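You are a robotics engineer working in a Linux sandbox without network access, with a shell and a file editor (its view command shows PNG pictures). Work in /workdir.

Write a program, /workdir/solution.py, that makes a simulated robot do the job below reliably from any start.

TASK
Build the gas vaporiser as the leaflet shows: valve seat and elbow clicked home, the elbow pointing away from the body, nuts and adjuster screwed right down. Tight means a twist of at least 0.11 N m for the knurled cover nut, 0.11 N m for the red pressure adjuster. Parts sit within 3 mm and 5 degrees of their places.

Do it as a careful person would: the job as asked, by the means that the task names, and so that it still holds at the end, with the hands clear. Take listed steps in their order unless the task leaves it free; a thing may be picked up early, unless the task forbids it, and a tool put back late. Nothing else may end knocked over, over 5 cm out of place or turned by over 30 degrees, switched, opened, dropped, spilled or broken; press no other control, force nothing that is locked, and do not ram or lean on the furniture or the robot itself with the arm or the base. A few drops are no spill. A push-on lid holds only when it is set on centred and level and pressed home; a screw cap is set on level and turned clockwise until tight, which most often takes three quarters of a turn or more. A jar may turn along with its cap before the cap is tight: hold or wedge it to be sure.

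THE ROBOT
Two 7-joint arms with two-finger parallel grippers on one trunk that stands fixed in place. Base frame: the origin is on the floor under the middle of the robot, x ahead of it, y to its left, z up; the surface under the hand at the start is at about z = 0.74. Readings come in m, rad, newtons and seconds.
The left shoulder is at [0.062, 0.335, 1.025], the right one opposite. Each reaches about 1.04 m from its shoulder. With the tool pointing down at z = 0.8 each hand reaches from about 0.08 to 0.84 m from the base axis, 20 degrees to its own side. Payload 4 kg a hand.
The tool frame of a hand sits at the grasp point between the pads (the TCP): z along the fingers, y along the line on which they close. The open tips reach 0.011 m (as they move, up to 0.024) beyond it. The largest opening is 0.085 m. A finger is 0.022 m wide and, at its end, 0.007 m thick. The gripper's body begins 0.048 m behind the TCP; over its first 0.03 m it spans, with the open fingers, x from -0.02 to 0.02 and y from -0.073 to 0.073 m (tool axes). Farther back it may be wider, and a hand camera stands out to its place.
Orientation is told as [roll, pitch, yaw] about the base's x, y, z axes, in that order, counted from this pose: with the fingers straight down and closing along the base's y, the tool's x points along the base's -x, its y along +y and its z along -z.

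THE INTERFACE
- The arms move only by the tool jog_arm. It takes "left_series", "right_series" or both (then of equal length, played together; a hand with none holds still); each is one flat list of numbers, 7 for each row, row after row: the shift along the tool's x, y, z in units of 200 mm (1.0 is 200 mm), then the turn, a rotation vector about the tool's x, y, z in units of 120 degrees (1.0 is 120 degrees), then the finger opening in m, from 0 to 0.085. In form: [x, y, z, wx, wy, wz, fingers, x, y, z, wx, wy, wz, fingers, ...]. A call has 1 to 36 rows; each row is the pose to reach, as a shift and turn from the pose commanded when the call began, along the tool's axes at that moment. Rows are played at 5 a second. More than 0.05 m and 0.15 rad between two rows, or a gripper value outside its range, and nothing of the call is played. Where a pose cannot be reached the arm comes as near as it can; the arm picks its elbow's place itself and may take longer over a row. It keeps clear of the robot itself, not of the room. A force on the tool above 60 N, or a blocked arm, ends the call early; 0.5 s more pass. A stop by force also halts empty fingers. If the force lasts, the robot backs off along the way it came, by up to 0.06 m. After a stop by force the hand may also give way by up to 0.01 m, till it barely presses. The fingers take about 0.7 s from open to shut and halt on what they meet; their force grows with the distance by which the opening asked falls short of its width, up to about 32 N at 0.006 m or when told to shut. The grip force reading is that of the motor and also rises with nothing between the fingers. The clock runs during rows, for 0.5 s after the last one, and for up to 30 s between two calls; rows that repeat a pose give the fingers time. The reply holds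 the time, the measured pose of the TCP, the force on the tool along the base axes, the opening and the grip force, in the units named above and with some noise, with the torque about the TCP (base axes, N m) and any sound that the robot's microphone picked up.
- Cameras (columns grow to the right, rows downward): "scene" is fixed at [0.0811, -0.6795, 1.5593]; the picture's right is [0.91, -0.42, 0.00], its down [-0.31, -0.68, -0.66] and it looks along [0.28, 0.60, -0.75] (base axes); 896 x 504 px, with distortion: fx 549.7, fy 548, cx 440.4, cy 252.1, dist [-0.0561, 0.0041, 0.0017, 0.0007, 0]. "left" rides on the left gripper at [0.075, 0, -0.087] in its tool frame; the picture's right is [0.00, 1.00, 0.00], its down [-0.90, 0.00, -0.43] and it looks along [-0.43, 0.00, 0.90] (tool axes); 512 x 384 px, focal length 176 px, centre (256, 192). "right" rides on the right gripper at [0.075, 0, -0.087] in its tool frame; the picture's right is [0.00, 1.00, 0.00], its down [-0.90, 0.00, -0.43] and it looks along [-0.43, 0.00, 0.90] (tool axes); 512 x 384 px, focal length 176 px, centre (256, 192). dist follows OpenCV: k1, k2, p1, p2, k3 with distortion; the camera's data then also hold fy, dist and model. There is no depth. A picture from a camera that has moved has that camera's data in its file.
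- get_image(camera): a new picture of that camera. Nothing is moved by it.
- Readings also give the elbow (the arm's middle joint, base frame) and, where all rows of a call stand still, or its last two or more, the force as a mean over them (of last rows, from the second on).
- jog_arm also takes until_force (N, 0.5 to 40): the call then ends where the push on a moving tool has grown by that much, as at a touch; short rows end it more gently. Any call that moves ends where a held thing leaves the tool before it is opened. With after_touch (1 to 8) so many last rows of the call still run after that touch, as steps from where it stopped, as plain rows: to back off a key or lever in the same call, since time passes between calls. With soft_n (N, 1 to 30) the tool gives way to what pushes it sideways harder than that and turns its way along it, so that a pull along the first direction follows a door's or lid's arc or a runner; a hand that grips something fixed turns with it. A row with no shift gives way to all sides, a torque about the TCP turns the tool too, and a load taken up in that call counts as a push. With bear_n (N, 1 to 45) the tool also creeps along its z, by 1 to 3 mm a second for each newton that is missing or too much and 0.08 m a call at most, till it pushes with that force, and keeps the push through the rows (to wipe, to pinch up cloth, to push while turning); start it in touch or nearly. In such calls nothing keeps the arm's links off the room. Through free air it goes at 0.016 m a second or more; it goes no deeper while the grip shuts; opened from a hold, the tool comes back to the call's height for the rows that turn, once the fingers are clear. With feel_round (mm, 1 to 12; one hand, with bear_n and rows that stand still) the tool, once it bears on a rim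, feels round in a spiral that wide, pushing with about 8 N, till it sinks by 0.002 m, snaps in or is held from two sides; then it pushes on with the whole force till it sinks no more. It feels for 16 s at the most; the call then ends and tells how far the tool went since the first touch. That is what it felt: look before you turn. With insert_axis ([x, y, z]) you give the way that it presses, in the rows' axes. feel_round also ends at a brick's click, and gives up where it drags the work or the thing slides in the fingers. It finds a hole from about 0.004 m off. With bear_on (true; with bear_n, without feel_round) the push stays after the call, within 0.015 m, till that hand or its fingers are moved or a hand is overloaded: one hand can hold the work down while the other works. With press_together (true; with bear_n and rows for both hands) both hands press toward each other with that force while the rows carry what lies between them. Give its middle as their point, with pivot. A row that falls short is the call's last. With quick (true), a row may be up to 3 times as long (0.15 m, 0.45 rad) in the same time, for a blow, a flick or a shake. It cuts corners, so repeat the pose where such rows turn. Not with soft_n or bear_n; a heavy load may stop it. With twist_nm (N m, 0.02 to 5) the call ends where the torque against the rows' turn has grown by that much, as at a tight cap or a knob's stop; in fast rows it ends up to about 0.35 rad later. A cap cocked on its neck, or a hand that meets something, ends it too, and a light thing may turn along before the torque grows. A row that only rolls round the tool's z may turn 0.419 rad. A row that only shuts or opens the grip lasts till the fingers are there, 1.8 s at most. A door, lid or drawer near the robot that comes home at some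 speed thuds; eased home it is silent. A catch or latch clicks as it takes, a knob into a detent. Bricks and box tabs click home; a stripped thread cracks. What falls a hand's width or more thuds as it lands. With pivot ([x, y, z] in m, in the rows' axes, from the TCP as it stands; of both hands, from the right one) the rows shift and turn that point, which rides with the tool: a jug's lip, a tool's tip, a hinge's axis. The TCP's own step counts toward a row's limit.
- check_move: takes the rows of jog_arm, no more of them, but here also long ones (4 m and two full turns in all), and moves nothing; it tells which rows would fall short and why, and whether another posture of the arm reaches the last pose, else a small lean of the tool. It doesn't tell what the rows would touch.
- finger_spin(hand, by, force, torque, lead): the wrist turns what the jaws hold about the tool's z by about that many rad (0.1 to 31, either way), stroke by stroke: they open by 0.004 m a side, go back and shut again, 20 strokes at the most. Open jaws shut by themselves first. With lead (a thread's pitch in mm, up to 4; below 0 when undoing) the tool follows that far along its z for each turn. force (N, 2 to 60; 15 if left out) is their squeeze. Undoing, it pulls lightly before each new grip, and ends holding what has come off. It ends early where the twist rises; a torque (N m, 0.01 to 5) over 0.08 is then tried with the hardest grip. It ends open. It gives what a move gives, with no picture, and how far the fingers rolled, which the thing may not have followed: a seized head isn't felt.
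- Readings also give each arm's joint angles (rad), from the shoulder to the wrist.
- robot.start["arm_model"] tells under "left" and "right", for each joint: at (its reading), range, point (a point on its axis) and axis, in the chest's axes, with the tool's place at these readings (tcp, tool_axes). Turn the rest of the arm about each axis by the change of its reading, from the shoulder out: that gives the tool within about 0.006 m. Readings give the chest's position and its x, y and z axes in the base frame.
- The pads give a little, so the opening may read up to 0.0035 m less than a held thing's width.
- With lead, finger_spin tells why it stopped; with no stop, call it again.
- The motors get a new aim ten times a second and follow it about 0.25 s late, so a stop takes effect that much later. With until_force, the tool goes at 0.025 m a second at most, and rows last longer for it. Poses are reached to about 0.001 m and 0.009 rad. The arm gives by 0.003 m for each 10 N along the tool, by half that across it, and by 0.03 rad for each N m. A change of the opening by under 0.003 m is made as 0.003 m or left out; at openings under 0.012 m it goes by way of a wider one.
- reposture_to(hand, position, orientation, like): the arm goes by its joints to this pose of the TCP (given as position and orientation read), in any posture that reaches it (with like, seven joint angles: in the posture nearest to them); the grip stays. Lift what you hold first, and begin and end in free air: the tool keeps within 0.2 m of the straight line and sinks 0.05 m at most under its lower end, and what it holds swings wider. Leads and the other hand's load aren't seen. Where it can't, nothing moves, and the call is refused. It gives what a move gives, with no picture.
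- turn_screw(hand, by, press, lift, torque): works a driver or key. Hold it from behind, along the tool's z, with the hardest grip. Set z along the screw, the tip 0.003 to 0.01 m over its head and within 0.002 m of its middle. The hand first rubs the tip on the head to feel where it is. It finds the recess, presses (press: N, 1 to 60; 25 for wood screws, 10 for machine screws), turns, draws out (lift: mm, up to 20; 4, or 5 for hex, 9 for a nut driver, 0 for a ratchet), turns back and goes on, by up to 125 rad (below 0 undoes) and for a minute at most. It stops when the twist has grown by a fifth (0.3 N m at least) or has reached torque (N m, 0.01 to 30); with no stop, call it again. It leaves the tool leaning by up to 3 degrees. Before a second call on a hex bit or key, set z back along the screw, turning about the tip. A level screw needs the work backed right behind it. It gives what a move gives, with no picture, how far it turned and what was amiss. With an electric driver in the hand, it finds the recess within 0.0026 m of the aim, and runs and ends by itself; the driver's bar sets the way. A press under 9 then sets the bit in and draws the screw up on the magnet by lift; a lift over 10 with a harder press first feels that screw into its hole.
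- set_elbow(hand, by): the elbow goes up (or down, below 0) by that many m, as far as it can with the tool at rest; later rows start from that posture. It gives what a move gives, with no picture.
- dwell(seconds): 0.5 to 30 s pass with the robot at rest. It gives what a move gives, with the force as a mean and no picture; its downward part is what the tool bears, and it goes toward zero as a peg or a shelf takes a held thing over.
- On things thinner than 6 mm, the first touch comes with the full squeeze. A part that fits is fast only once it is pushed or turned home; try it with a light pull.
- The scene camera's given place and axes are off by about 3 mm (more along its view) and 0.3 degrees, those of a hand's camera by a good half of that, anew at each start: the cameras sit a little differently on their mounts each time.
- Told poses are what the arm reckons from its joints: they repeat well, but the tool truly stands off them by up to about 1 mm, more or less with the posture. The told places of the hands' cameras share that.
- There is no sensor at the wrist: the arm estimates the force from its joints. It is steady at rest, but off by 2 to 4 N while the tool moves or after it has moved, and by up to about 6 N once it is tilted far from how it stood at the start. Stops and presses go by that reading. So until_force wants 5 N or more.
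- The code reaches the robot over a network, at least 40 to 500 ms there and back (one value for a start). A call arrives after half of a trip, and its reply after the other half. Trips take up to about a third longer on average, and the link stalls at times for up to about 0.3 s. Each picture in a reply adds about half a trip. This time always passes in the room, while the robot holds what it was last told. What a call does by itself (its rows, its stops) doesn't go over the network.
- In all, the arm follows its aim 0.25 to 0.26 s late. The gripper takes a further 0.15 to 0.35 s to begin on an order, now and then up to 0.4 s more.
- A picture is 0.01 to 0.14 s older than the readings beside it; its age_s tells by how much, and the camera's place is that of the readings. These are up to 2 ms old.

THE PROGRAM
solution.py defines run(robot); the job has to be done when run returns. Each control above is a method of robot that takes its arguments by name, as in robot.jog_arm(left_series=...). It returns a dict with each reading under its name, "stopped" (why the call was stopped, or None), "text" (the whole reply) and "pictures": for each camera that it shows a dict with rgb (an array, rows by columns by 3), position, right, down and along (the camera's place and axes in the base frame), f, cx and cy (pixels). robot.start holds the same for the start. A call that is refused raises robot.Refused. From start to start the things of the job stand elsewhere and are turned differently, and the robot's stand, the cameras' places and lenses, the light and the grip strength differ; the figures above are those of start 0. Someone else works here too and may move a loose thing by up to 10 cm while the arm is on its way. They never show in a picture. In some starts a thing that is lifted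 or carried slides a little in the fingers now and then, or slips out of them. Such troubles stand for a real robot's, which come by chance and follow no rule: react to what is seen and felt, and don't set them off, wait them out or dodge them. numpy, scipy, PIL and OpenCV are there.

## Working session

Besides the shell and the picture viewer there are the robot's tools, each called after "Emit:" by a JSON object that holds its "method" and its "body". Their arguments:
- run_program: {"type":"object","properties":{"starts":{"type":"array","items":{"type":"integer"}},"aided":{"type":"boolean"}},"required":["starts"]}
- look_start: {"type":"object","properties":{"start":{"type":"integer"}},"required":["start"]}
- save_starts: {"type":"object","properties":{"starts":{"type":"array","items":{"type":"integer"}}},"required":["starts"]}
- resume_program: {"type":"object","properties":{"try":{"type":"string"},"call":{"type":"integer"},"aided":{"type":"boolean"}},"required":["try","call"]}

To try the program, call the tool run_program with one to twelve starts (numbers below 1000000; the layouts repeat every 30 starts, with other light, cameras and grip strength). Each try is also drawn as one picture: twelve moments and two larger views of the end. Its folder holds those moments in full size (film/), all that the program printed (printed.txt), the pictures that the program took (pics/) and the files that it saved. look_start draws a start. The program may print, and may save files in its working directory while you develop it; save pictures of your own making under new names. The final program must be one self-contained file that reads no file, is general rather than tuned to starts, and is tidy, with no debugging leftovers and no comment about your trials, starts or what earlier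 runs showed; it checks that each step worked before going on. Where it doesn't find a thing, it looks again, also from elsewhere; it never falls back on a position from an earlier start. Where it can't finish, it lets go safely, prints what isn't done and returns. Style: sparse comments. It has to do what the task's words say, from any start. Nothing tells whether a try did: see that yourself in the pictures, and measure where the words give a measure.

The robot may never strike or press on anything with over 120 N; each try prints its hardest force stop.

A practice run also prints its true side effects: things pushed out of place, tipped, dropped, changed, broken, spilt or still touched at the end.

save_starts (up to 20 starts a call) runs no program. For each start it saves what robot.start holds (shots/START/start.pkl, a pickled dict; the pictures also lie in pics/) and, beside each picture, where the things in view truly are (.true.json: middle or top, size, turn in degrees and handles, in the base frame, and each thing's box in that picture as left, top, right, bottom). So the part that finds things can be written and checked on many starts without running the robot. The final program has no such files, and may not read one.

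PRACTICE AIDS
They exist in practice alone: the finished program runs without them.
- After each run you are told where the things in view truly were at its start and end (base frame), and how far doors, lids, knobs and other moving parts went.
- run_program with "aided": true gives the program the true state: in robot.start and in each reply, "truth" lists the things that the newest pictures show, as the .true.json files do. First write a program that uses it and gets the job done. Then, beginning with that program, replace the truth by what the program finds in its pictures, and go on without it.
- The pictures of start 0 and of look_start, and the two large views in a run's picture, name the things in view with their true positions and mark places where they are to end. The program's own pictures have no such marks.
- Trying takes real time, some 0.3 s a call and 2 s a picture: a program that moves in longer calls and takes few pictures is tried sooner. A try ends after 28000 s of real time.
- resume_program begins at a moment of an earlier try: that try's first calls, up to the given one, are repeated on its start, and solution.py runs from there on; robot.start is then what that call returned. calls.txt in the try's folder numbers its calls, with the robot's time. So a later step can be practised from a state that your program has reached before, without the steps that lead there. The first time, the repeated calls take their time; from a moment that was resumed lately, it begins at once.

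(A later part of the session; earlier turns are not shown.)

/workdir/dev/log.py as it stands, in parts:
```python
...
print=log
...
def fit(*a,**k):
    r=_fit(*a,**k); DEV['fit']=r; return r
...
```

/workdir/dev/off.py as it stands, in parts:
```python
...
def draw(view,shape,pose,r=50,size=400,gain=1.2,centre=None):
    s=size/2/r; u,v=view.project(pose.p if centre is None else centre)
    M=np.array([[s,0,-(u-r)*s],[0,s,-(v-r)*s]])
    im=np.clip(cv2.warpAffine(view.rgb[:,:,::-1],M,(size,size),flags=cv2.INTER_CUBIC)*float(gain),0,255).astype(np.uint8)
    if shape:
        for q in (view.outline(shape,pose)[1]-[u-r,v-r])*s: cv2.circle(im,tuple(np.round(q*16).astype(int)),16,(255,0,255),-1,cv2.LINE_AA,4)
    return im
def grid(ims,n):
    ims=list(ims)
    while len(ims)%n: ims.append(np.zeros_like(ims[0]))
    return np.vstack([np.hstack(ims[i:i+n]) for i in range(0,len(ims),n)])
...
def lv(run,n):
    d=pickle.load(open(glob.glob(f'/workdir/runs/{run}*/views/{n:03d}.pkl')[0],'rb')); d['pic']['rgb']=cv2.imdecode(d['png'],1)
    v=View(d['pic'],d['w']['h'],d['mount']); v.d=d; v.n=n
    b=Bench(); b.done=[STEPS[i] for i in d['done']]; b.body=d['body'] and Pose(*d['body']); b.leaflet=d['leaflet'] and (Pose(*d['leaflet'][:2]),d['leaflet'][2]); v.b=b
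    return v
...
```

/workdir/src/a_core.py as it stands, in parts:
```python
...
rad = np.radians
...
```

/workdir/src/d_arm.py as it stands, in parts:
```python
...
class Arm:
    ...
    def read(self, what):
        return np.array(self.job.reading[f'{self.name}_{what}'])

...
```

```bash
cd /workdir && sed -n 1,277p src/b_view.py
```

```text
# ---------------------------------------------------------------- pictures and model fitting

class View:
    """A hand camera's picture, with the tool's pose and opening at that moment."""

    def __init__(self, picture, width, mount):
        self.rgb = picture['rgb']
        self.f = picture['f']
        self.centre = np.array([picture['cx'], picture['cy']]) - 0.5
        axes = np.array([picture['right'], picture['down'], picture['along']]).T
        self.told = Pose(picture['position'], Rotation.from_matrix(axes).as_matrix())
        self.tool, self.width, self.mount = self.told @ Pose(CAMERA_AT, CAMERA_AXES).inv(), width, mount
        self.image = cv2.GaussianBlur(self.rgb.astype(np.float32), (0, 0), 0.6)
        self.level = float(np.median(self.image[:200].mean(2)))
        self.held = ()

    @property
    def camera(self):
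        return self.told @ Pose(self.mount[:3], rot(self.mount[3:]))

    def project(self, P):
        q = self.camera.inv() @ P
        return q[..., :2] / np.maximum(q[..., 2:], 1e-3) * self.f + self.centre

    def cast(self, uv, z=TABLE):
        """Where the lines of sight of pixels meet a height."""
        camera = self.camera
        ray = (uv - self.centre) / self.f @ camera.R[:, :2].T + camera.R[:, 2]
        return camera.p + ray * (z - camera.p[2]) / np.minimum(ray[..., 2:], -0.05)

    def sample(self, uv, mode=cv2.INTER_LINEAR):
        uv = np.asarray(uv, np.float32)
        if uv.ndim == 2:
            return self.sample(uv[None], mode)[0]
        return cv2.remap(self.image, uv[..., 0], uv[..., 1], mode, borderMode=cv2.BORDER_REPLICATE)

    def sees(self, P):
        """Which points lie in the picture and are not behind the gripper or what it holds."""
        uv = self.project(P)
        ok = np.all((uv > 4) & (uv < np.array(self.rgb.shape[1::-1]) - 5), axis=-1)
        ray = self.tool.inv() @ P - CAMERA_AT
        tip, half = tip_reach(self.width), self.width / 2
        for x in (0.013, 0.0, -0.012):
            t = (x - CAMERA_AT[0]) / np.minimum(ray[..., 0], -1e-6)
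            y, rise = np.abs(t * ray[..., 1]), tip + 0.002 - (CAMERA_AT[2] + t * ray[..., 2])
            finger = (y > half - 0.001) & (y < half + 0.011 + 1.1 * rise)
            ok &= ~((t < 1) & (rise > 0) & (finger | (rise > tip + 0.03)))
        for sphere in self.held:
            to = sphere[:3] - CAMERA_AT
            ok &= norm(np.cross(ray, to), axis=-1) > (sphere[3] + 0.003) * norm(ray, axis=-1)
        return ok

    def outline(self, shape, pose):
        """Visible edge points of a posed shape: in the room, in the picture, and their normals."""
        P, T = shape(pose.inv() @ self.camera.p)
        P, T = pose @ P, T @ pose.R.T
        ok = self.sees(P)
        P, T = P[ok], T[ok]
        uv = self.project(P)
        t = self.project(P + 1e-4 * T) - uv
        return P, uv, np.c_[t[:, 1], -t[:, 0]] / np.maximum(norm(t, axis=1), 1e-9)[:, None]

    def edges(self, uv, n, reach):
        """Offset along each normal to the likeliest edge, and that edge's contrast."""
        t = np.arange(-reach - 1, reach + 1.01, 0.5)
        profile = self.sample(uv[:, None] + n[:, None] * t[:, None], mode=cv2.INTER_CUBIC)
        g = norm(profile[:, 2:] - profile[:, :-2], axis=2) / self.level
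        peaks = (g[:, 1:-1] >= g[:, 2:]) & (g[:, 1:-1] > g[:, :-2])
        score = peaks * np.sqrt(g[:, 1:-1]) * np.exp(-0.5 * (t[2:-2] / reach) ** 2)
        i, k = score.argmax(1) + 1, np.arange(len(uv))
        a, b, c = g[k, i - 1], g[k, i], g[k, i + 1]
        return t[i + 1] + 0.25 * (a - c) / np.minimum(a - 2 * b + c, -1e-6), b * (score.max(1) > 0)

    def edge_score(self, uv, n):
        """Mean contrast across the given edge points (last but one axis), less that along them."""
        def step(d):
            return norm(self.sample(uv + 0.8 * d) - self.sample(uv - 0.8 * d), axis=-1) / self.level
        across, along = step(n), step(n[..., ::-1] * [1, -1])
        return (np.tanh(across / 0.25) - np.tanh(along / 0.25)).mean(-1)


def fit(views, shape, pose, sigma, reaches=(3, 3, 2, 1.5, 1.5), mount_sigma=None):
    """Moves a pose till the shape's edges lie on those of the pictures.

    sigma holds the prior spread of the shift and the turn along the pose's own axes (0: fixed).
    With mount_sigma the camera's place on the hand is refined too.
    Returns the pose and, from 0 to 1, how well the edges agree."""
    spread = np.r_[sigma, np.zeros(6) if mount_sigma is None else mount_sigma]
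    free = spread > 0
    start, moved, score = pose, np.zeros(12), 0.0
    moved[6:] = views[0].mount
    for reach in reaches:
        rows, offsets, contrasts = [], [], []
        for view in views:
            P, uv, n = view.outline(shape, pose)
            if len(P) < 4:
                continue
            offset, contrast = view.edges(uv, n, reach)
            camera = view.camera
            q = camera.inv() @ P
            gq = np.c_[n, -(n * q[:, :2]).sum(1) / q[:, 2]] * view.f / q[:, 2:]
            g = gq @ camera.R.T @ start.R
            rows.append(np.c_[g, np.cross((P - pose.p) @ start.R, g), -gq, -np.cross(q, gq)])
            offsets.append(offset)
            contrasts.append(contrast)
        if not rows:
            return pose, 0.0
        J, r, contrast = np.vstack(rows)[:, free], np.concatenate(offsets), np.concatenate(contrasts)
        prior = (0.6 / spread[free]) ** 2
        step = np.zeros(free.sum())
        for scale in reach * np.array([1, 0.5, 0.3, 0.25, 0.25]):
            w = np.clip(contrast / 0.04 - 1, 0, 1) / (1 + ((r - J @ step) / scale) ** 2)
            step = np.linalg.solve(J.T @ (J * w[:, None]) + np.diag(prior), J.T @ (w * r) - prior * moved[free])
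        moved[free] += step
        pose = start @ Pose(moved[:3], rot(moved[3:6]))
        views[0].mount[:] = moved[6:]
        score = float(np.mean(np.tanh(contrast / 0.12) * np.exp(-0.5 * (r - J @ step) ** 2)))
    return pose, score


def search(view, shape, pose, radius, turns=(0.0,)):
    """The best match of the shape among level shifts within the radius and the given turns."""
    pitch = 0.8 * norm(pose.p - view.camera.p) / view.f
    k = np.arange(-int(radius / pitch), int(radius / pitch) + 1) * pitch
    shifts = np.array([(x, y, 0) for x in k for y in k if np.hypot(x, y) <= radius])
    best, best_score = pose, -1.0
    for turn in turns:
        turned = Pose(pose.p, rz(turn) @ pose.R)
        P, uv, n = view.outline(shape, turned)
        if len(P) < 8:
            continue
        scores = view.edge_score(view.project(P + shifts[:, None]), n)
        if scores.max() > best_score:
            best, best_score = turned.shifted(shifts[scores.argmax()]), float(scores.max())
    return best, best_score


# Colours as they differ from the table's: log red/green, log green/blue, log brightness.
PALETTE = {'white': (-0.22, -0.25, 0.65), 'grey': (-0.2, -0.24, -0.1), 'dark': (-0.2, -0.3, -0.8),
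           'brass': (-0.03, 0.28, -0.1), 'glint': (-0.13, 0.05, 0.6), 'bronze': (0.21, 0.13, -0.4),
           'red': (0.7, -0.1, -0.4), 'green': (-0.7, 0.1, 0.0), 'blue': (-0.55, -0.7, -1.0)}
SHADOW_TINT = (0.04, 0.1)


class Patches:
    """Splits a picture into bare table and the patches that differ from it."""

    def __init__(self, view):
        self.view = view
        rows, columns = np.indices(view.rgb.shape[:2])
        self.spot = view.cast(np.dstack([columns, rows]))
        far = norm(self.spot - view.camera.p, axis=2) / (view.camera.p[2] - TABLE)
        self.seen = view.sees(self.spot) & (far < 2.2)
        red, green, blue = np.log(cv2.GaussianBlur(view.image, (0, 0), 0.7) + 6).transpose(2, 0, 1)
        tint = np.dstack([red - green, green - blue, green])
        wood = self.seen & (far < 1.5) & (self.spot[..., 0] > 0.3) & (np.abs(self.spot[..., 1]) < 0.65)
        if wood.sum() < 2000:
            wood = self.seen
        table = np.array([0.28, 0.4, np.median(green)])
        for within in (0.22, 0.1):
            like = wood & (norm(tint[..., :2] - table[:2], axis=2) < within)
            table = np.median(tint[like], axis=0) if like.any() else table
        tint -= table
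        self.colour = np.argmin([norm((tint - c) * (1, 1, 0.25), axis=2) for c in PALETTE.values()], axis=0)
        around = cv2.medianBlur(np.uint8(np.clip(green * 40, 0, 255)), 51) / 40
        shade = np.maximum(-tint[..., 2:], 0)
        off = np.minimum(norm(tint[..., :2], axis=2), norm(tint[..., :2] - shade * SHADOW_TINT, axis=2))
        odd = (off > 0.1 + 0.02 * shade[..., 0]) | (green - around > 0.3)
        self.odd = ndimage.binary_opening(ndimage.binary_closing(odd), np.ones((3, 3))) & self.seen
        self.bare = self.seen & ~self.odd
        nearby = cv2.medianBlur(np.uint8(np.clip(tint * 100 + 128, 0, 255)), 71) / 100 - 1.28
        self.sharp = (norm((tint - nearby)[..., :2], axis=2) > 0.12) | (green - around > 0.3)

    def has(self, names):
        return np.isin(self.colour, [list(PALETTE).index(name) for name in names.split()]) & self.odd

    def split(self, mask):
        """For each connected patch: its pixels, its area on the table and whether all of it is in view."""
        labels, _ = ndimage.label(ndimage.binary_opening(mask, np.ones((4, 4))))
        cut = set(labels[ndimage.binary_dilation(~self.seen)])
        for label in np.flatnonzero(np.bincount(labels.ravel())[1:] > 25) + 1:
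            rows, columns = np.nonzero(labels == label)
            area = cv2.contourArea(hull(self.spot[rows, columns, :2]))
            yield (rows, columns), area, label not in cut

    def share(self, mask, P):
        """The share of the visible points that fall on the mask; None if few are visible."""
        ok = self.view.sees(P)
        u, v = np.round(self.view.project(P[ok])).astype(int).T
        return float(mask[v, u].mean()) if ok.sum() > 0.7 * len(P) else None


def hull(points):
    return cv2.convexHull(np.float32(points))


def middle(outline):
    m = cv2.moments(outline)
    return np.array([m['m10'], m['m01']]) / max(m['m00'], 1e-9)


def overlap(a, b):
    common = cv2.intersectConvexConvex(a, b)[0]
    return common / max(cv2.contourArea(a) + cv2.contourArea(b) - common, 1e-9)


# Edge pieces, in mm; a shape is a function from the eye's place to points and tangents.

def ring(x, y, z, r, a0=0.0, a1=2 * np.pi, gap=2.0):
    n = max(6, int(r * (a1 - a0) / gap))
    a = a0 + (np.arange(n) + 0.5) / n * (a1 - a0)
    return np.c_[x + r * np.cos(a), y + r * np.sin(a), np.full(n, z)], np.c_[-np.sin(a), np.cos(a), 0 * a]


def line(a, b, gap=2.0):
    a, b = np.array(a, float), np.array(b, float)
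    n = max(2, int(norm(b - a) / gap))
    return a + (np.arange(n)[:, None] + 0.5) / n * (b - a), np.tile(unit(b - a), (n, 1))


def join(pieces):
    return np.vstack([p for p, _ in pieces]) * MM, np.vstack([t for _, t in pieces])


def posed(shape, offset):
    def moved(eye):
        P, T = shape(offset.inv() @ eye)
        return offset @ P, T @ offset.R.T
    return moved


class Solid:
    """A shape made of round rods (end, end, radius), with further circles (middle, axis, radius) on it."""

    def __init__(self, rods, circles=(), bore=0.0, gap=1.5):
        self.rods = [(np.array(a, float), np.array(b, float), r) for a, b, r in rods]
        self.bore, self.gap = bore, gap
        self.circles = [self.circle(np.array(c, float), np.array(axis, float), r) for c, axis, r in circles]

    def circle(self, middle, axis, r):
        u = unit(np.cross(axis, EY))
        frame = np.array([u, np.cross(axis, u), axis])
        P, T = ring(0, 0, 0, r, gap=min(self.gap, r / 4))
        return P @ frame + middle, T @ frame

    def hits(self, P, eye, shrink=0.0):
        """Which lines from the points to the eye pass through the solid."""
        ray, hit = eye - P, np.zeros(len(P), bool)
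        for a, b, r in self.rods:
            axis = unit(b - a)
            along, rate = (P - a) @ axis, ray @ axis + 1e-9
            ends = np.sort([(shrink - along) / rate, (norm(b - a) - shrink - along) / rate], axis=0)
            o, d = P - a - along[:, None] * axis, ray - rate[:, None] * axis
            dd = (d * d).sum(1) + 1e-9
            mid = -(o * d).sum(1) / dd
            half = mid ** 2 - ((o * o).sum(1) - (r - shrink) ** 2) / dd
            root = np.sqrt(np.maximum(half, 0))
            enters, leaves = np.maximum(np.maximum(mid - root, ends[0]), 0), np.minimum(mid + root, ends[1])
            widest = np.maximum(*(norm(o + t[:, None] * d, axis=1) for t in (enters, leaves)))
            hit |= (half > 0) & (leaves > enters) & (widest > self.bore + shrink)
        return hit

    def __call__(self, eye):
        eye, pieces = eye / MM, list(self.circles)
        for a, b, r in self.rods:
            axis = unit(b - a)
            d = eye - a - (eye - a) @ axis * axis
            if norm(d) > r + 15:
                c = r / norm(d)
                for side in (-1, 1):
                    e = r * (c * unit(d) + side * np.sqrt(1 - c * c) * np.cross(axis, unit(d)))
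                    pieces.append(line(a + e, b + e, self.gap))
        P, T = join(pieces)
        seen = ~self.hits(P / MM, eye, 0.3)
        return P[seen], T[seen]
```

```bash
cd /workdir && sed -n 1,410p src/f_job.py
```

```text
# ---------------------------------------------------------------- getting about, looking, taking

def lowest_tip(pose, width):
    return min((pose @ (x, y, tip_reach(width)))[2] for x in (-0.011, 0.011) for y in (-width / 2, width / 2))


def pinch(thing):
    """For a part in any posture: the middle and width of a grip, and the yaws at which it can be made."""
    kind, pose = thing.kind, thing.pose
    if kind is ELBOW and thing.posture != 'upright':
        return pose @ (0.0115, 0, 0.02), 0.049, pose.yaw + rad([90, 270])
    centre = pose @ (0, 0, (kind.tips + kind.height) / 2)
    if thing.posture == 'lying':
        return centre, kind.width, heading(pose.R[:, 2]) + rad([0, 180])
    if kind is ROCKER:
        centre = centre - 0.0135 * pose.R[:, 0]
    return centre, kind.width, pose.yaw + (rad([0, 180]) if kind.period == 360 else kind.turns)


class Hands:
    """Both arms over the bench."""

    def __init__(self, robot):
        self.robot, self.reading = robot, robot.start
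        self.arms = [Arm(self, 'left'), Arm(self, 'right')]
        self.bench = Bench()
        self.active, self.last_seen, self.clicks = None, np.array([0.5, 0.0, TABLE]), 0
        self.tried, self.pulled, self.misses = [], False, 0

    def use(self, arm):
        if self.active not in (None, arm):
            self.park(self.active)
        self.active = arm

    def park(self, arm):
        """Takes an arm out of the way, and back into its usual posture if it has left that."""
        if not arm.contorted:
            try:
                return self.travel(arm, arm.parking)
            except Setback:
                pass
        high = at_height(arm.aim.p, TABLE + 0.27)
        for p in (high, np.minimum(high, (0.45, 1, 2))):
            arm.move(Pose(p, arm.aim.R))
            arm.resync()
        if arm.tool.p[2] < TABLE + 0.17:
            raise Setback(f'the {arm.name} arm does not get clear')
        try:
            return arm.repose(arm.parking)
        except Setback:
            self.unwind(arm)
            return arm.repose(arm.parking)

    def unwind(self, arm):
        """Goes into the usual posture by small steps of the joints, on the way that has most room."""
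        def room(way):
            centres, radii = arm.spheres([arm.pose_at(q) for q in way])
            x, y, z = centres.reshape(-1, 3).T
            return min(self.bench.clearance(centres, radii), x.min() - 0.15, WALL - y.max(), z.min() - TABLE - 0.1)

        way = max((np.linspace(arm.read('joint angles'), (turn, lift, 0, bend, 0, 0.95, 0), 7)[1:]
                   for turn, lift, bend in product((-0.3, 0.1, 0.5), (0, 0.3), (1.4, 1.7))), key=room)
        for q in way if room(way) > 0.02 else ():
            arm.repose(arm.pose_at(q), q)

    def cost(self, arm, pose, opening=None, ignore=None, body=True):
        """How awkward a pose is; infinite if it is out of reach or touches something."""
        if not arm.reaches(pose) or arm.stretch(pose.shifted(at_height((0, 0), TABLE + 0.1 - pose.p[2]))) > 0.728:
            return np.inf
        gap = self.bench.clearance(*arm.spheres([pose], opening), ignore, body)
        if gap < 0.002:
            return np.inf
        return (max(0, 1 - gap / 0.025) * 3 + (arm.winding(pose) / rad(150)) ** 4 + max(0, arm.crossing(pose) - 0.8) * 5
                + ((arm.stretch(pose) - 0.48) / 0.24) ** 2 + 0.05 * abs(arm.winding(pose) - arm.winding(arm.aim)))

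    def travel(self, arm, goal, opening=None, descend=True):
        """Rises as far as needed to pass over everything, goes across and, if asked to, down to the goal."""
        for z in TABLE + np.arange(0.085, 0.33, 0.008):
            ends = [Pose(at_height(pose.p, max(z, pose.p[2])), pose.R) for pose in (arm.aim, goal)]
            path = ends[:1] + arm.steps(*ends, 0.015)
            gap = self.bench.clearance(*arm.spheres(path, max(arm.opening, opening or 0)))
            if gap > 0.012 and min(map(arm.stretch, path)) > 0.258:
                break
        if ends[0].p[2] > arm.aim.p[2] + 0.002:
            arm.go(ends[0], step=0.025)
        arm.go(*ends[1:], *[goal] * descend, opening=opening)

    def look_down(self, arm, point, height, yaw=None, opening=None):
        """A picture from straight above a point, or from as near to that as can be."""
        self.use(arm)
        if arm.contorted and not arm.hold and arm.aim.R[2, 2] < -0.99:
            self.park(arm)
        yaw = yaw_of(arm.aim.R) if yaw is None else yaw
        inward = -flat(arm.bearing(point))
        options = []
        for turn in rad(np.arange(-180, 180, 15)):
            R = down(yaw + turn)
            for back, up in product((0, 0.03, -0.04, 0.07, -0.08, 0.12), (0, 0.02, 0.04, 0.08)):
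                pose = Pose(at_height(point, TABLE + height + up) + back * inward - R @ CAMERA_AT, R)
                options.append((0.4 * abs(turn) + 25 * up + 40 * abs(back), pose))
        for _, pose in sorted(options, key=lambda option: option[0]):
            if arm.reaches(pose) and self.bench.clearance(*arm.spheres([pose], opening)) > 0.0125:
                self.travel(arm, pose, opening)
                return arm.look()
        raise Setback('there is no place from which to look')

    def nearest_arm(self, p):
        return min(self.arms, key=lambda arm: abs(norm(p[:2] - arm.shoulder[:2]) - 0.4) - 0.05 * (arm is self.active)
                   + max(0, -arm.side * arm.bearing(p) - 0.95))

    def overview(self, p):
        p = np.clip(p, (0.32, -0.55, TABLE), (0.66, 0.5, TABLE))
        arm = self.nearest_arm(p)
        return Patches(self.look_down(arm, p - arm.side * 0.075 * EY, 0.28, arm.side * np.pi / 2, 0.085))

    def survey(self):
        bench = self.bench
        for x in (0.5, 0.4):
            bench.pictures += [self.overview(np.array([x, y, TABLE])) for y in (-0.42, -0.26, -0.1, 0.1, 0.26, 0.42)]
            bench.leaflet = bench.find_leaflet(bench.pictures)
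            bench.body = bench.find_body(bench.pictures)
            if bench.body is not None:
                for patches in bench.pictures:
                    bench.notice(patches)
                return
        raise Setback('the body was not found')

    def calibrate(self, arm):
        """Three pictures of the body from round about tell how the camera really sits on the hand."""
        bench = self.bench
        for _ in range(3):
            self.find_body(arm)
            too_far = max(0, arm.stretch(Pose(bench.body.p, TOOL_DOWN)) - 0.66)
            centre = bench.body.p - too_far * flat(arm.bearing(bench.body.p))
            views = []
            for yaw in rad([90, 180, 270])[::arm.side] + arm.bearing(centre):
                self.travel(arm, Pose(centre + 0.095 * EZ, down(yaw)), 0.085)
                views.append(arm.look())
            body, score = fit(views, bench.shape, bench.body, [5e-3, 5e-3, 0, 0, 0, 0.1], (4, 4, 3, 3, 2, 2, 1.5, 1.5),
                              [2e-3] * 3 + [rad(0.2)] * 3)
            if score > 0.5:
                bench.body = body
                return
            arm.mount[:] = 0
        raise Setback(f'the {arm.name} camera does not show the body clearly')

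    def fit_body(self, view, least=0.5):
        """The body's exact pose, if the picture shows it about where it was."""
        bench = self.bench
        body, _ = search(view, bench.shape, bench.body, 0.006, rad([-3, -1.5, 0, 1.5, 3]))
        body, score = fit([view], bench.shape, body, [2e-3, 2e-3, 5e-4, 0, 0, 0.03])
        return Pose(at_height(body.p, TABLE), body.R) if score > least else None

    def find_body(self, arm, yaw=None):
        """Looks at the body from above, and round about if it is no longer there. Returns the picture."""
        bench, last = self.bench, self.bench.body.p
        for shift in [(0, 0, 0), (0, 0, 0), 0.1 * EY, -0.1 * EY, -0.1 * EX, 0.1 * EX]:
            view = self.look_down(arm, bench.body.p, 0.19, yaw)
            body = self.fit_body(view)
            if body:
                bench.body = body
                return view
            moved = bench.find_body([Patches(self.look_down(arm, last + shift, 0.28, yaw))])
            bench.body = moved or bench.body
        raise Setback('the body was not found')

    def seek(self, kind):
        """The best known part of a kind; if there is none, looks from more and more places."""
        bench = self.bench
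        alike = [thing.p for thing in bench.things if thing.kind.colours == kind.colours]
        places = [np.array([x, y, TABLE]) for x in (0.36, 0.5, 0.64) for y in np.arange(-0.48, 0.5, 0.16)]
        places = [self.last_seen] + sorted(places, key=lambda p: norm(p - self.last_seen))
        while True:
            found = [thing for thing in bench.things if thing.kind is kind]
            if found:
                return min(found, key=lambda thing: norm(thing.p - bench.body.p) - 2 * min(thing.score, 0.5))
            if alike and (len(places) < 18 or kind not in bench.dropped):
                p = alike.pop()
                bench.notice(Patches(self.look_down(self.nearest_arm(p), p, 0.17)))
            elif places:
                bench.notice(self.overview(places.pop(0)))
            else:
                return None

    def inspect(self, arm, thing, yaw=None):
        """The part as seen from close above; None if it is not there or is something else."""
        bench, kind, self.last_seen = self.bench, thing.kind, thing.p
        try:
            view = self.look_down(arm, thing.p, 0.16 + kind.radius / 3, yaw, min(0.085, pinch(thing)[1] + 0.016))
        finally:
            bench.forget(thing)
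        bench.notice(Patches(view))
        least = 0.3 if kind not in bench.dropped else 0.7 if kind.rim else 0.42
        there = [new for new in bench.things if new.kind is kind and norm(new.p - thing.p) < 0.015]
        bench.things = [new for new in bench.things if new not in there or new.score > least]
        return next((new for new in there if new.view is view and new.score > least), None)

    def upside_down(self, arm, thing, grasp):
        """Whether a standing part has its narrow foot on top, judged from above and from the side."""
        self.travel(arm, grasp, thing.kind.width + 0.016, descend=False)
        views, sigma = (thing.view, arm.look()), [1e-3, 1e-3, 0, 0, 0, 0]
        upright, flipped = (np.mean([fit([view], shape, thing.pose, sigma, (2, 1.5, 1.5))[1] for view in views])
                            for shape in (thing.kind.shape, posed(thing.kind.shape, thing.kind.flip)))
        return upright < flipped + 0.11

    def close_on(self, arm, grasp, opening, slack=0.002):
        """Comes down to a pose and shuts the fingers; returns their width."""
        self.travel(arm, grasp, min(0.085, opening), descend=False)
        if arm.feel(grasp, 8):
            if arm.tool.p[2] > grasp.p[2] + slack:
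                raise Blocked('a finger came down on something')
            arm.ease()
        arm.grip(0)
        return arm.width

    def take(self, arm, thing, grasp):
        """Comes down on a part, shuts the fingers on it and lifts it."""
        width = pinch(thing)[1]
        self.misses += 1
        if not -0.003 < self.close_on(arm, grasp, width + 0.016) - width < 0.002:
            self.bench.dropped.add(thing.kind)
            raise Setback(f'the fingers missed the {thing.kind.name}')
        self.misses = 0
        self.bench.forget(thing)
        arm.hold = Hold(thing, arm.tool, arm.width)
        arm.rise(0.02)
        return arm.hold

    def in_hand(self, arm, view):
        """How far a picture shows the held part off its place between the fingers; raises if it has slid."""
        hold, hidden = arm.hold, view.held
        shape = posed(hold.kind.shape, Pose((0, 0, 0), hold.pose.R))
        sigma, view.held = [4e-4, 1e-3, 2e-3, 0, 0, 0.02 * bool(hold.kind.period)], ()
        fits = [fit([view], shape, view.tool @ Pose(hold.pose.p + sag * EZ), sigma, (2, 2, 1.5, 1.5))
                for sag in (0, 0.003, 0.006)]
        pose, score = fits[np.argmax([score for _, score in fits] - np.array([0, 0.03, 0.06]))]
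        view.held, off = hidden, view.tool.inv() @ pose.p - hold.pose.p
        hold.sag = off[2] if hold.sag is None else hold.sag
        if score < 0.3 or norm(off[:2]) > 0.0018 or off[2] > min(hold.sag + 0.0023, 0.0038):
            raise Setback(f'the {hold.kind.name} has slid in the fingers')
        return off

    def set_down(self, arm, pose):
        """Lowers the held part to the table with the tool near a pose, lets go and looks how it has come to lie."""
        hold = arm.hold
        self.travel(arm, pose, descend=False)
        arm.go(pose.shifted(0.02 * EZ), step=0.02)
        arm.feel(pose.shifted(-0.04 * EZ), 6, 0.002)
        arm.release(0.014)
        self.last_seen = at_height(arm.tool @ hold.pose.p, TABLE)
        self.bench.dropped.add(hold.kind)
        arm.rise(0.05)
        self.bench.notice(Patches(self.look_down(arm, self.last_seen, 0.17)))

    def free_spots(self, thing):
        """Spots on the table with room for a part, the handiest first."""
        spots = [np.array([x, y, TABLE]) for x in np.arange(0.3, 0.66, 0.025) for y in np.arange(-0.4, 0.4, 0.025)]
        spots.sort(key=lambda p: norm(p - thing.p) + norm(p - (0.48, 0, TABLE)))
        return (p for p in spots if self.bench.free(p, thing.kind.radius + 0.01, thing))

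    def put_aside(self, arm):
        """Sets the held part on a free spot with the hand upright, whichever way it hangs there."""
        hold = arm.hold
        hang = max(tip_reach(hold.width) + 0.003, hold.spheres[:, 2:].sum(1).max())
        for p in self.free_spots(hold.thing):
            for turn in rad([0, 45, -45, 90, -90, 180]):
                pose = Pose(p + hang * EZ, down(yaw_of(arm.aim.R) + turn))
                if self.cost(arm, pose) < 2:
                    return self.set_down(arm, pose)
        return self.set_down(arm, hold.taken)

    def pull_body(self, away):
        """Draws the body a little way off a point, by a stud or its outlet, to make room round a part."""
        bench, options = self.bench, []
        nuts = [step.at for step in bench.done if step.kind is NUT]
        for arm, at, side in product(self.arms, STUDS + [SPIGOT_AT], (0, np.pi)):
            width, tips = np.array((14.4, 30) if at is SPIGOT_AT else (20, 54) if at in nuts else (6, 52)) * MM
            grasp = bench.body @ Pose((*np.multiply(at, MM), tips + tip_reach(width)), down(heading(at) + side))
            way = 0.035 * flat(bench.body.yaw + heading(at))
            gaps = [distance(at_height(p - way, TABLE), bench.body_cylinders()).min()
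                    for p in [away] + [thing.p for thing in bench.things]]
            cost = sum(self.cost(arm, pose, width + 0.012, body=False) for pose in (grasp, grasp.shifted(way)))
            cost += 100 * max(0, norm((bench.body.p + way)[:2] - (0.49, 0)) - 0.1) + sum(gap < 0.01 for gap in gaps[1:])
            options.append((cost - 300 * min(gaps[0], 0.035), arm, grasp, width, way))
        cost, arm, grasp, width, way = min(options, key=lambda option: option[0])
        if cost < np.inf:
            self.use(arm)
            if abs(self.close_on(arm, grasp, width + 0.012) - width) < 0.004:
                arm.feel(arm.aim.shifted(way), 20, 0.003)
                bench.body = bench.body.shifted(at_height(arm.tool.p - grasp.p, 0))
            arm.release(0.012)
            arm.rise(0.05)
            self.find_body(arm)

    def any_grips(self, thing):
        """All grips on a part however it lies: (cost, gap round the fingers, arm, grasp, opening)."""
        kind = thing.kind
        leans = rad([(0, 0), (14, 0), (-14, 0), (28, 0), (-28, 0), *product((0, 14, -14), (8, -8))])
        for arm, (centre, axis, length), yaw, (lean, cant), shift, (spare, depth) in product(
                self.arms, thing.handles, rad(np.arange(0, 360, 15)), leans, (0, 0.006, -0.006),
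                ((0.008, 0.004), (0.005, 0.004), (0.004, -0.0035))):
            R = down(yaw, lean) @ rot(cant * EX)
            along = abs(axis @ R[:, 1])
            width = along * length + np.sqrt(1 - along ** 2) * kind.width
            grasp = Pose(centre, R) @ Pose((shift, 0, depth - tip_reach(width)))
            grasp = grasp.shifted(max(0, TABLE + 0.002 - lowest_tip(grasp, width)) * EZ)
            if (depth > 0 or abs(axis @ R[:, 0]) < 0.4) and arm.reaches(grasp) and arm.reaches(grasp.shifted(0.06 * EZ)):
                gap = self.bench.clearance(*arm.spheres([grasp], width + spare), thing)
                cost = 400 * (max(0, 0.005 - gap) + max(0, 0.002 - gap)) + 60 * abs(shift) - 230 * spare - 120 * depth
                cost += 3 * min(along, 1.1 - along) + 20 * along * (kind is ROCKER) + (arm.winding(grasp) / rad(150)) ** 4
                cost += 4 * norm(np.cross(axis, R[:, 2])) if kind.rim else abs(lean) + 4 * abs(cant)
                cost += 2 * sum(norm(old.p - grasp.p) < 0.01 and abs(old.R[:, 1] @ R[:, 1]) > 0.9 for old in self.tried)
                yield cost, gap, arm, grasp, width + spare

    def retrieve(self, thing):
        """Gets hold of a part in an awkward place by any grip that has room, and puts it aside."""
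        bench, kind, options = self.bench, thing.kind, list(self.any_grips(thing))
        if not options:
            raise Setback(f'the {kind.name} is out of reach')
        _, gap, arm, grasp, opening = min(options, key=lambda option: option[0])
        near = distance(thing.middle, bench.body_cylinders()).min()
        beside = near < 0.035 and thing.middle[2] < TABLE + 0.03 and norm(thing.p - bench.body.p) > 0.058
        cramped = gap < 0.001 or any(norm(old.p - grasp.p) < 0.015 for old in self.tried)
        self.pulled = beside and cramped and not self.pulled
        if self.pulled:
            self.pull_body(thing.p)
            raise Setback(f'the {kind.name} lay too close to the body')
        self.tried.append(grasp)
        self.use(arm)
        if self.close_on(arm, grasp, opening, 0.007) < 0.008:
            bench.missed.append(thing.middle)
            raise Setback(f'the fingers missed the {kind.name}')
        start, on_body = arm.aim, not kind.rim and near < 0.012
        caught = arm.feel(start.shifted(0.012 * EZ), 14, 0.003)
        if caught or (on_body and (arm.read('contact_force')[2] < -7 or not self.fit_body(arm.look(), 0.35))):
            arm.feel(start, 6, 0.003)
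            raise Setback(f'the {kind.name} is caught')
        bench.forget(thing)
        arm.hold = Hold(thing, start, arm.width)
        self.put_aside(arm)

    def relocate(self, arm, thing, suits):
        """Moves a part to a free spot, turned as needed, where it suits."""
        kind, (centre, width, yaws) = thing.kind, pinch(thing)
        tips = kind.tips if kind.rim else 0.003
        across = np.cross(flat(arm.bearing(centre)), EZ)
        options = []
        for lean, yaw in product(rad([0, 7, -7, 14, -14]), yaws):
            grasp = Pose(centre, rot(lean * across) @ down(yaw)) @ Pose((0, 0, 0.005 - tip_reach(width)))
            grasp = grasp.shifted((TABLE + tips - lowest_tip(grasp, width)) * EZ)
            askew = abs(lean * grasp.R[:, 1] @ np.cross(across, EZ))
            options.append((self.cost(arm, grasp, width + 0.016, thing) + 8 * abs(lean) + 20 * askew, grasp))
        cost, grasp = min(options, key=lambda option: option[0])
        for p in self.free_spots(thing) if cost < np.inf else ():
            for turn in rad([0, 45, -45, 90, -90, 135, -135, 180]):
                carry = Pose(p - thing.p) @ pivoted(thing.p, rz(turn))
                if self.cost(arm, carry @ grasp, width + 0.016, thing) < 3 and suits(thing.carried(carry)):
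                    self.use(arm)
                    return self.set_down(arm, carry @ self.take(arm, thing, grasp).taken)
        return self.retrieve(thing)

    def tilts(self, arm, thing):
        """Ways to take a fallen part with a leaning hand and turn it over: (cost, grasp, end)."""
        centre, width, yaws = pinch(thing)
        tops = [flat(heading(thing.pose.R[:, 2]))] if thing.posture == 'lying' else [flat(yaw) for yaw in yaws[::2]]
        angle, ways = np.arccos(thing.pose.R[2, 2]) if thing.posture == 'lying' else np.pi / 2, []
        for top in tops:
            over = pivoted(centre, rot(np.cross(top, EZ) * angle))
            after = over @ thing.pose
            foot = after.p[2] - (thing.posture != 'lying') * thing.kind.width / 2
            over = over.shifted((TABLE - foot) * EZ)
            for lean, side in ((angle / 3, 1), (angle * 2 / 3, -1)):
                z = -np.cos(lean) * EZ - np.sin(lean) * top
                x = side * (np.cos(lean) * top - np.sin(lean) * EZ)
                grasp = Pose(centre + (0.006 - tip_reach(width)) * z, np.c_[x, np.cross(z, x), z])
                grasp = grasp.shifted(max(0, TABLE + 0.0012 - lowest_tip(grasp, width)) * EZ)
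                grasp = grasp.shifted(max(0, TABLE + 0.0005 - lowest_tip(over @ grasp, width)) * top)
                first = self.cost(arm, grasp, width + 0.016, thing.original)
                for turn in rad(np.arange(-180, 180, 30)) if first < np.inf else ():
                    end = pivoted(centre, rz(turn)) @ over @ grasp
                    cost = first + self.cost(arm, end, width + 0.016, thing.original) + 0.3 * abs(turn)
                    path = arm.steps(grasp.shifted(0.05 * EZ), end.shifted(0.05 * EZ), turn=0.25) if cost < np.inf else []
                    if path and all(0.285 < arm.stretch(pose) < 0.715 and arm.keeps_off_wall(pose) for pose in path) \
                            and self.bench.clearance(*arm.spheres(path, width), thing.original) > 0.01:
                        ways.append((cost, grasp, end))
        return sorted(ways, key=lambda way: way[0])

    def arm_to_turn(self, thing):
        """The arm that can best turn a fallen part where it lies, or else the nearest."""
        costs = {arm: way[0] for arm in self.arms for way in self.tilts(arm, thing)[:1]}
        return min(costs, key=costs.get) if costs else self.nearest_arm(thing.p)

    def turn_up(self, arm, thing):
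        """Stands a lying part up, or lays an upside-down one on its side; if need be, moves it first."""
        self.use(arm)
        for _, grasp, end in self.tilts(arm, thing)[:6]:
            if arm.can_follow([grasp.shifted(0.06 * EZ), grasp, end.shifted(0.05 * EZ), end]):
                self.take(arm, thing, grasp)
                return self.set_down(arm, end)
        return self.relocate(arm, thing, lambda there: norm(there.p - thing.p) + norm(there.pose.R - thing.pose.R) > 0.05
                             and any(way[0] < 2 for way in self.tilts(arm, there)))


# ---------------------------------------------------------------- the build

class Job(Hands):
    def __init__(self, robot):
        super().__init__(robot)
```

```bash
cd /workdir && cat > /tmp/a.py <<'E'
exec(open('/workdir/dev/off.py').read())
ims=[]
for n in (8,9,10,11,12,13,14,17):
    try:
        v=lv('031_start104',n)
    except Exception as e: print(n,e); continue
    print(n,v.d['w'],v.mount.round(4),v.b.body and v.b.body.p.round(4))
    ims.append(draw(v,v.b.shape,v.b.body,r=80,size=450))
cv2.imwrite('/workdir/v/a.png',grid(ims,4))
E
python /tmp/a.py
```

```text
8 {'h': 0.0851} [0. 0. 0. 0. 0. 0.] [0.4439 0.0514 0.74  ]
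9 {'h': 0.0851} [0. 0. 0. 0. 0. 0.] [0.4439 0.0514 0.74  ]
10 {'h': 0.0851} [0. 0. 0. 0. 0. 0.] [0.4439 0.0514 0.74  ]
11 {'h': 0.0851} [0. 0. 0. 0. 0. 0.] [0.4431 0.0541 0.74  ]
12 {'h': 0.0851} [0. 0. 0. 0. 0. 0.] [0.4471 0.054  0.74  ]
13 {'h': 0.0851} [0. 0. 0. 0. 0. 0.] [0.4471 0.054  0.74  ]
14 {'h': 0.0851} [0. 0. 0. 0. 0. 0.] [0.4471 0.054  0.74  ]
17 {'h': 0.0157} [ 0.0021  0.0004 -0.0027  0.0005 -0.0014 -0.0013] [0.445  0.0531 0.74  ]
```

View /workdir/v/a.png

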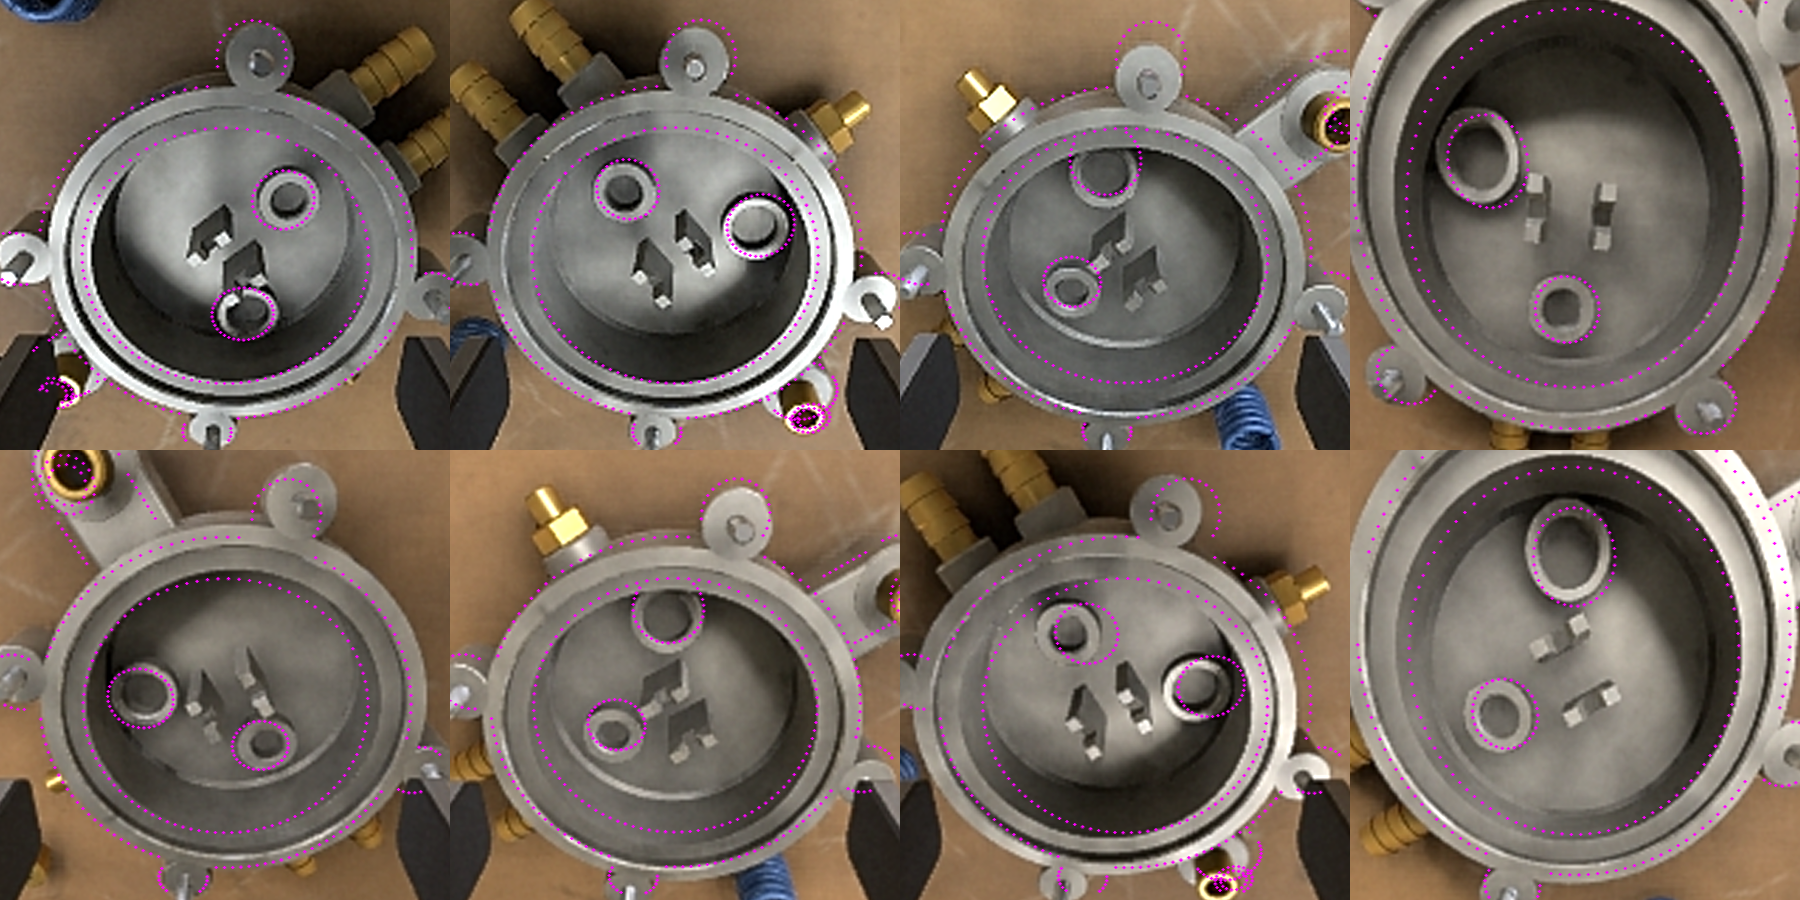

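```bash
cd /workdir && cat > /tmp/a.py <<'E'
exec(open('/workdir/dev/off.py').read())
import time
vs=[lv('031_start104',n) for n in (12,13,14)]
m=np.zeros(6)
for v in vs: v.mount=m
b=vs[0].b; b0=lv('031_start104',11).b.body
for name,body in (('last',b.body),('right',b0)):
  for reaches,sg in (((4,4,3,3,2,2,1.5,1.5),2e-3),((8,8,6,6,4,4,3,3,2,2,1.5,1.5),2e-3),((8,8,6,6,4,4,3,3,2,2,1.5,1.5),4e-3)):
    m[:]=0;t=time.time()
    p,s=fit(vs,b.shape,body,[5e-3,5e-3,0,0,0,0.1],reaches,[sg]*3+[rad(0.2)]*3)
    print(name,reaches[0],sg,(m[:3]*1e3).round(1),np.degrees(m[3:]).round(2),round(s,2),(p.p*1e3).round(1),round(time.time()-t,2))
rng=np.random.default_rng(0)
for i in range(20):
    m[:]=0; m[:3]=rng.normal(0,3e-3,3); m0=m.copy()
    p,s=fit(vs,b.shape,b0,[5e-3,5e-3,0,0,0,0.1],(4,4,3,3,2,2,1.5,1.5),[2e-3]*3+[rad(0.2)]*3)
    print((m0[:3]*1e3).round(1),(m[:3]*1e3).round(1),np.degrees(m[3:]).round(2),round(s,2),(p.p*1e3).round(1))
E
python /tmp/a.py; grep -h "^cal" runs/0[23]*/log.txt | awk '{print}' | sed 's/[()]//g' | awk '{print $2,$3,$4,$5,$(NF-2)}' | sort -k5 -n | head -12; grep -h "^cal" runs/0[23]*/log.txt | wc -l
```

```text
last 4 0.002 [ 2.1  0.4 -2.7] [ 0.03 -0.08 -0.07] 0.56 [445.   53.1 740. ] 0.06
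last 8 0.002 [1.8 0.3 5.3] [ 0.04  0.02 -0.02] 0.88 [442.9  55.6 740. ] 0.08
last 8 0.004 [1.8 0.2 5.4] [ 0.03  0.   -0.01] 0.88 [442.9  55.6 740. ] 0.07
right 4 0.002 [1.8 0.3 5.3] [ 0.04  0.03 -0.01] 0.88 [442.9  55.6 740. ] 0.04
right 8 0.002 [1.8 0.2 5.4] [ 0.04  0.02 -0.02] 0.88 [442.9  55.6 740. ] 0.1
right 8 0.004 [1.8 0.3 5.4] [ 0.04  0.01 -0.01] 0.88 [442.9  55.6 740. ] 0.07
[ 0.4 -0.4  1.9] [1.8 0.2 5.4] [ 0.04  0.02 -0.02] 0.88 [442.9  55.6 740. ]
[ 0.3 -1.6  1.1] [1.8 0.2 5.4] [ 0.04  0.02 -0.02] 0.88 [442.9  55.6 740. ]
[ 3.9  2.8 -2.1] [1.8 0.2 5.4] [ 0.04  0.02 -0.02] 0.88 [442.9  55.6 740. ]
[-3.8 -1.9  0.1] [ 0.3  0.5 -2.6] [ 0.02 -0.35 -0.17] 0.55 [442.   54.7 740. ]
[-7.  -0.7 -3.7] [-6.1 -0.5 -6.3] [0.   0.21 0.19] 0.45 [444.5  52.8 740. ]
[-2.2 -1.6 -0.9] [ 0.4  0.  -1.7] [-0.14 -0.23 -0.11] 0.55 [442.   54.4 740. ]
[ 1.2  3.1 -0.4] [1.8 0.3 5.4] [ 0.04  0.02 -0.02] 0.88 [442.9  55.6 740. ]
[ 4.1 -2.   1.1] [1.8 0.3 5.3] [ 0.04  0.02 -0.02] 0.88 [442.9  55.6 740. ]
[ 2.7  0.3 -2.2] [1.8 0.2 5.4] [ 0.04  0.02 -0.02] 0.88 [442.9  55.6 740. ]
[-2.8 -1.4  0.7] [ 1.5  0.6 -0.9] [-0.09 -0.48 -0.25] 0.55 [442.3  54.3 740. ]
[-3.  -0.6 -0.5] [ 2.4  1.9 -0.7] [ 0.06 -0.87 -0.45] 0.55 [442.8  55.3 740. ]
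[1.6 0.6 1.1] [1.8 0.3 5.4] [ 0.04  0.02 -0.02] 0.88 [442.9  55.6 740. ]
[-2.  -0.4  2.4] [1.8 0.3 5.3] [ 0.05  0.02 -0.02] 0.88 [442.9  55.6 740. ]
[ 4.5 -3.8  4.5] [1.8 0.2 5.4] [ 0.04  0.02 -0.02] 0.88 [442.9  55.6 740. ]
[4.  2.3 0.8] [1.8 0.3 5.3] [ 0.04  0.03 -0.01] 0.88 [442.9  55.6 740. ]
[-0.9  4.4  5.9] [2.4 0.4 0.4] [-0.66 -0.45 -0.25] 0.55 [443.1  54.8 740. ]
[5.4 3.9 1.1] [1.8 0.3 5.3] [ 0.05  0.02 -0.02] 0.88 [442.9  55.6 740. ]
[-3.6 -0.   2. ] [ 2.4  1.3 -0.2] [-0.06 -0.8  -0.42] 0.55 [442.8  54.9 740. ]
[-3.9  1.2  1.3] [3.3 1.3 0.6] [-0.11 -1.01 -0.53] 0.57 [442.8  55.5 740. ]
[ 2.1 -3.6 -2. ] [ 1.  -2.2 -3.9] [ 0.1  -0.05 -0.04] 0.53 [443.2  54.8 740. ]
left 2.1 0.4 -2.7 0.56
left -0.2 -1.6 -0.2 0.58
right -0.8 0.0 -0.0 0.77
left 0.1 0.3 3.4 0.78
right -0.1 0.7 1.0 0.79
left -0.2 0.7 0.1 0.8
left 1.1 -0.8 -2.9 0.8
right -0.6 -0.2 -0.2 0.8
right 0.2 2.6 -3.8 0.8
right 2.0 0.8 -2.3 0.8
right 2.2 -0.1 -1.7 0.8
left -0.4 0.8 4.1 0.81
156
```

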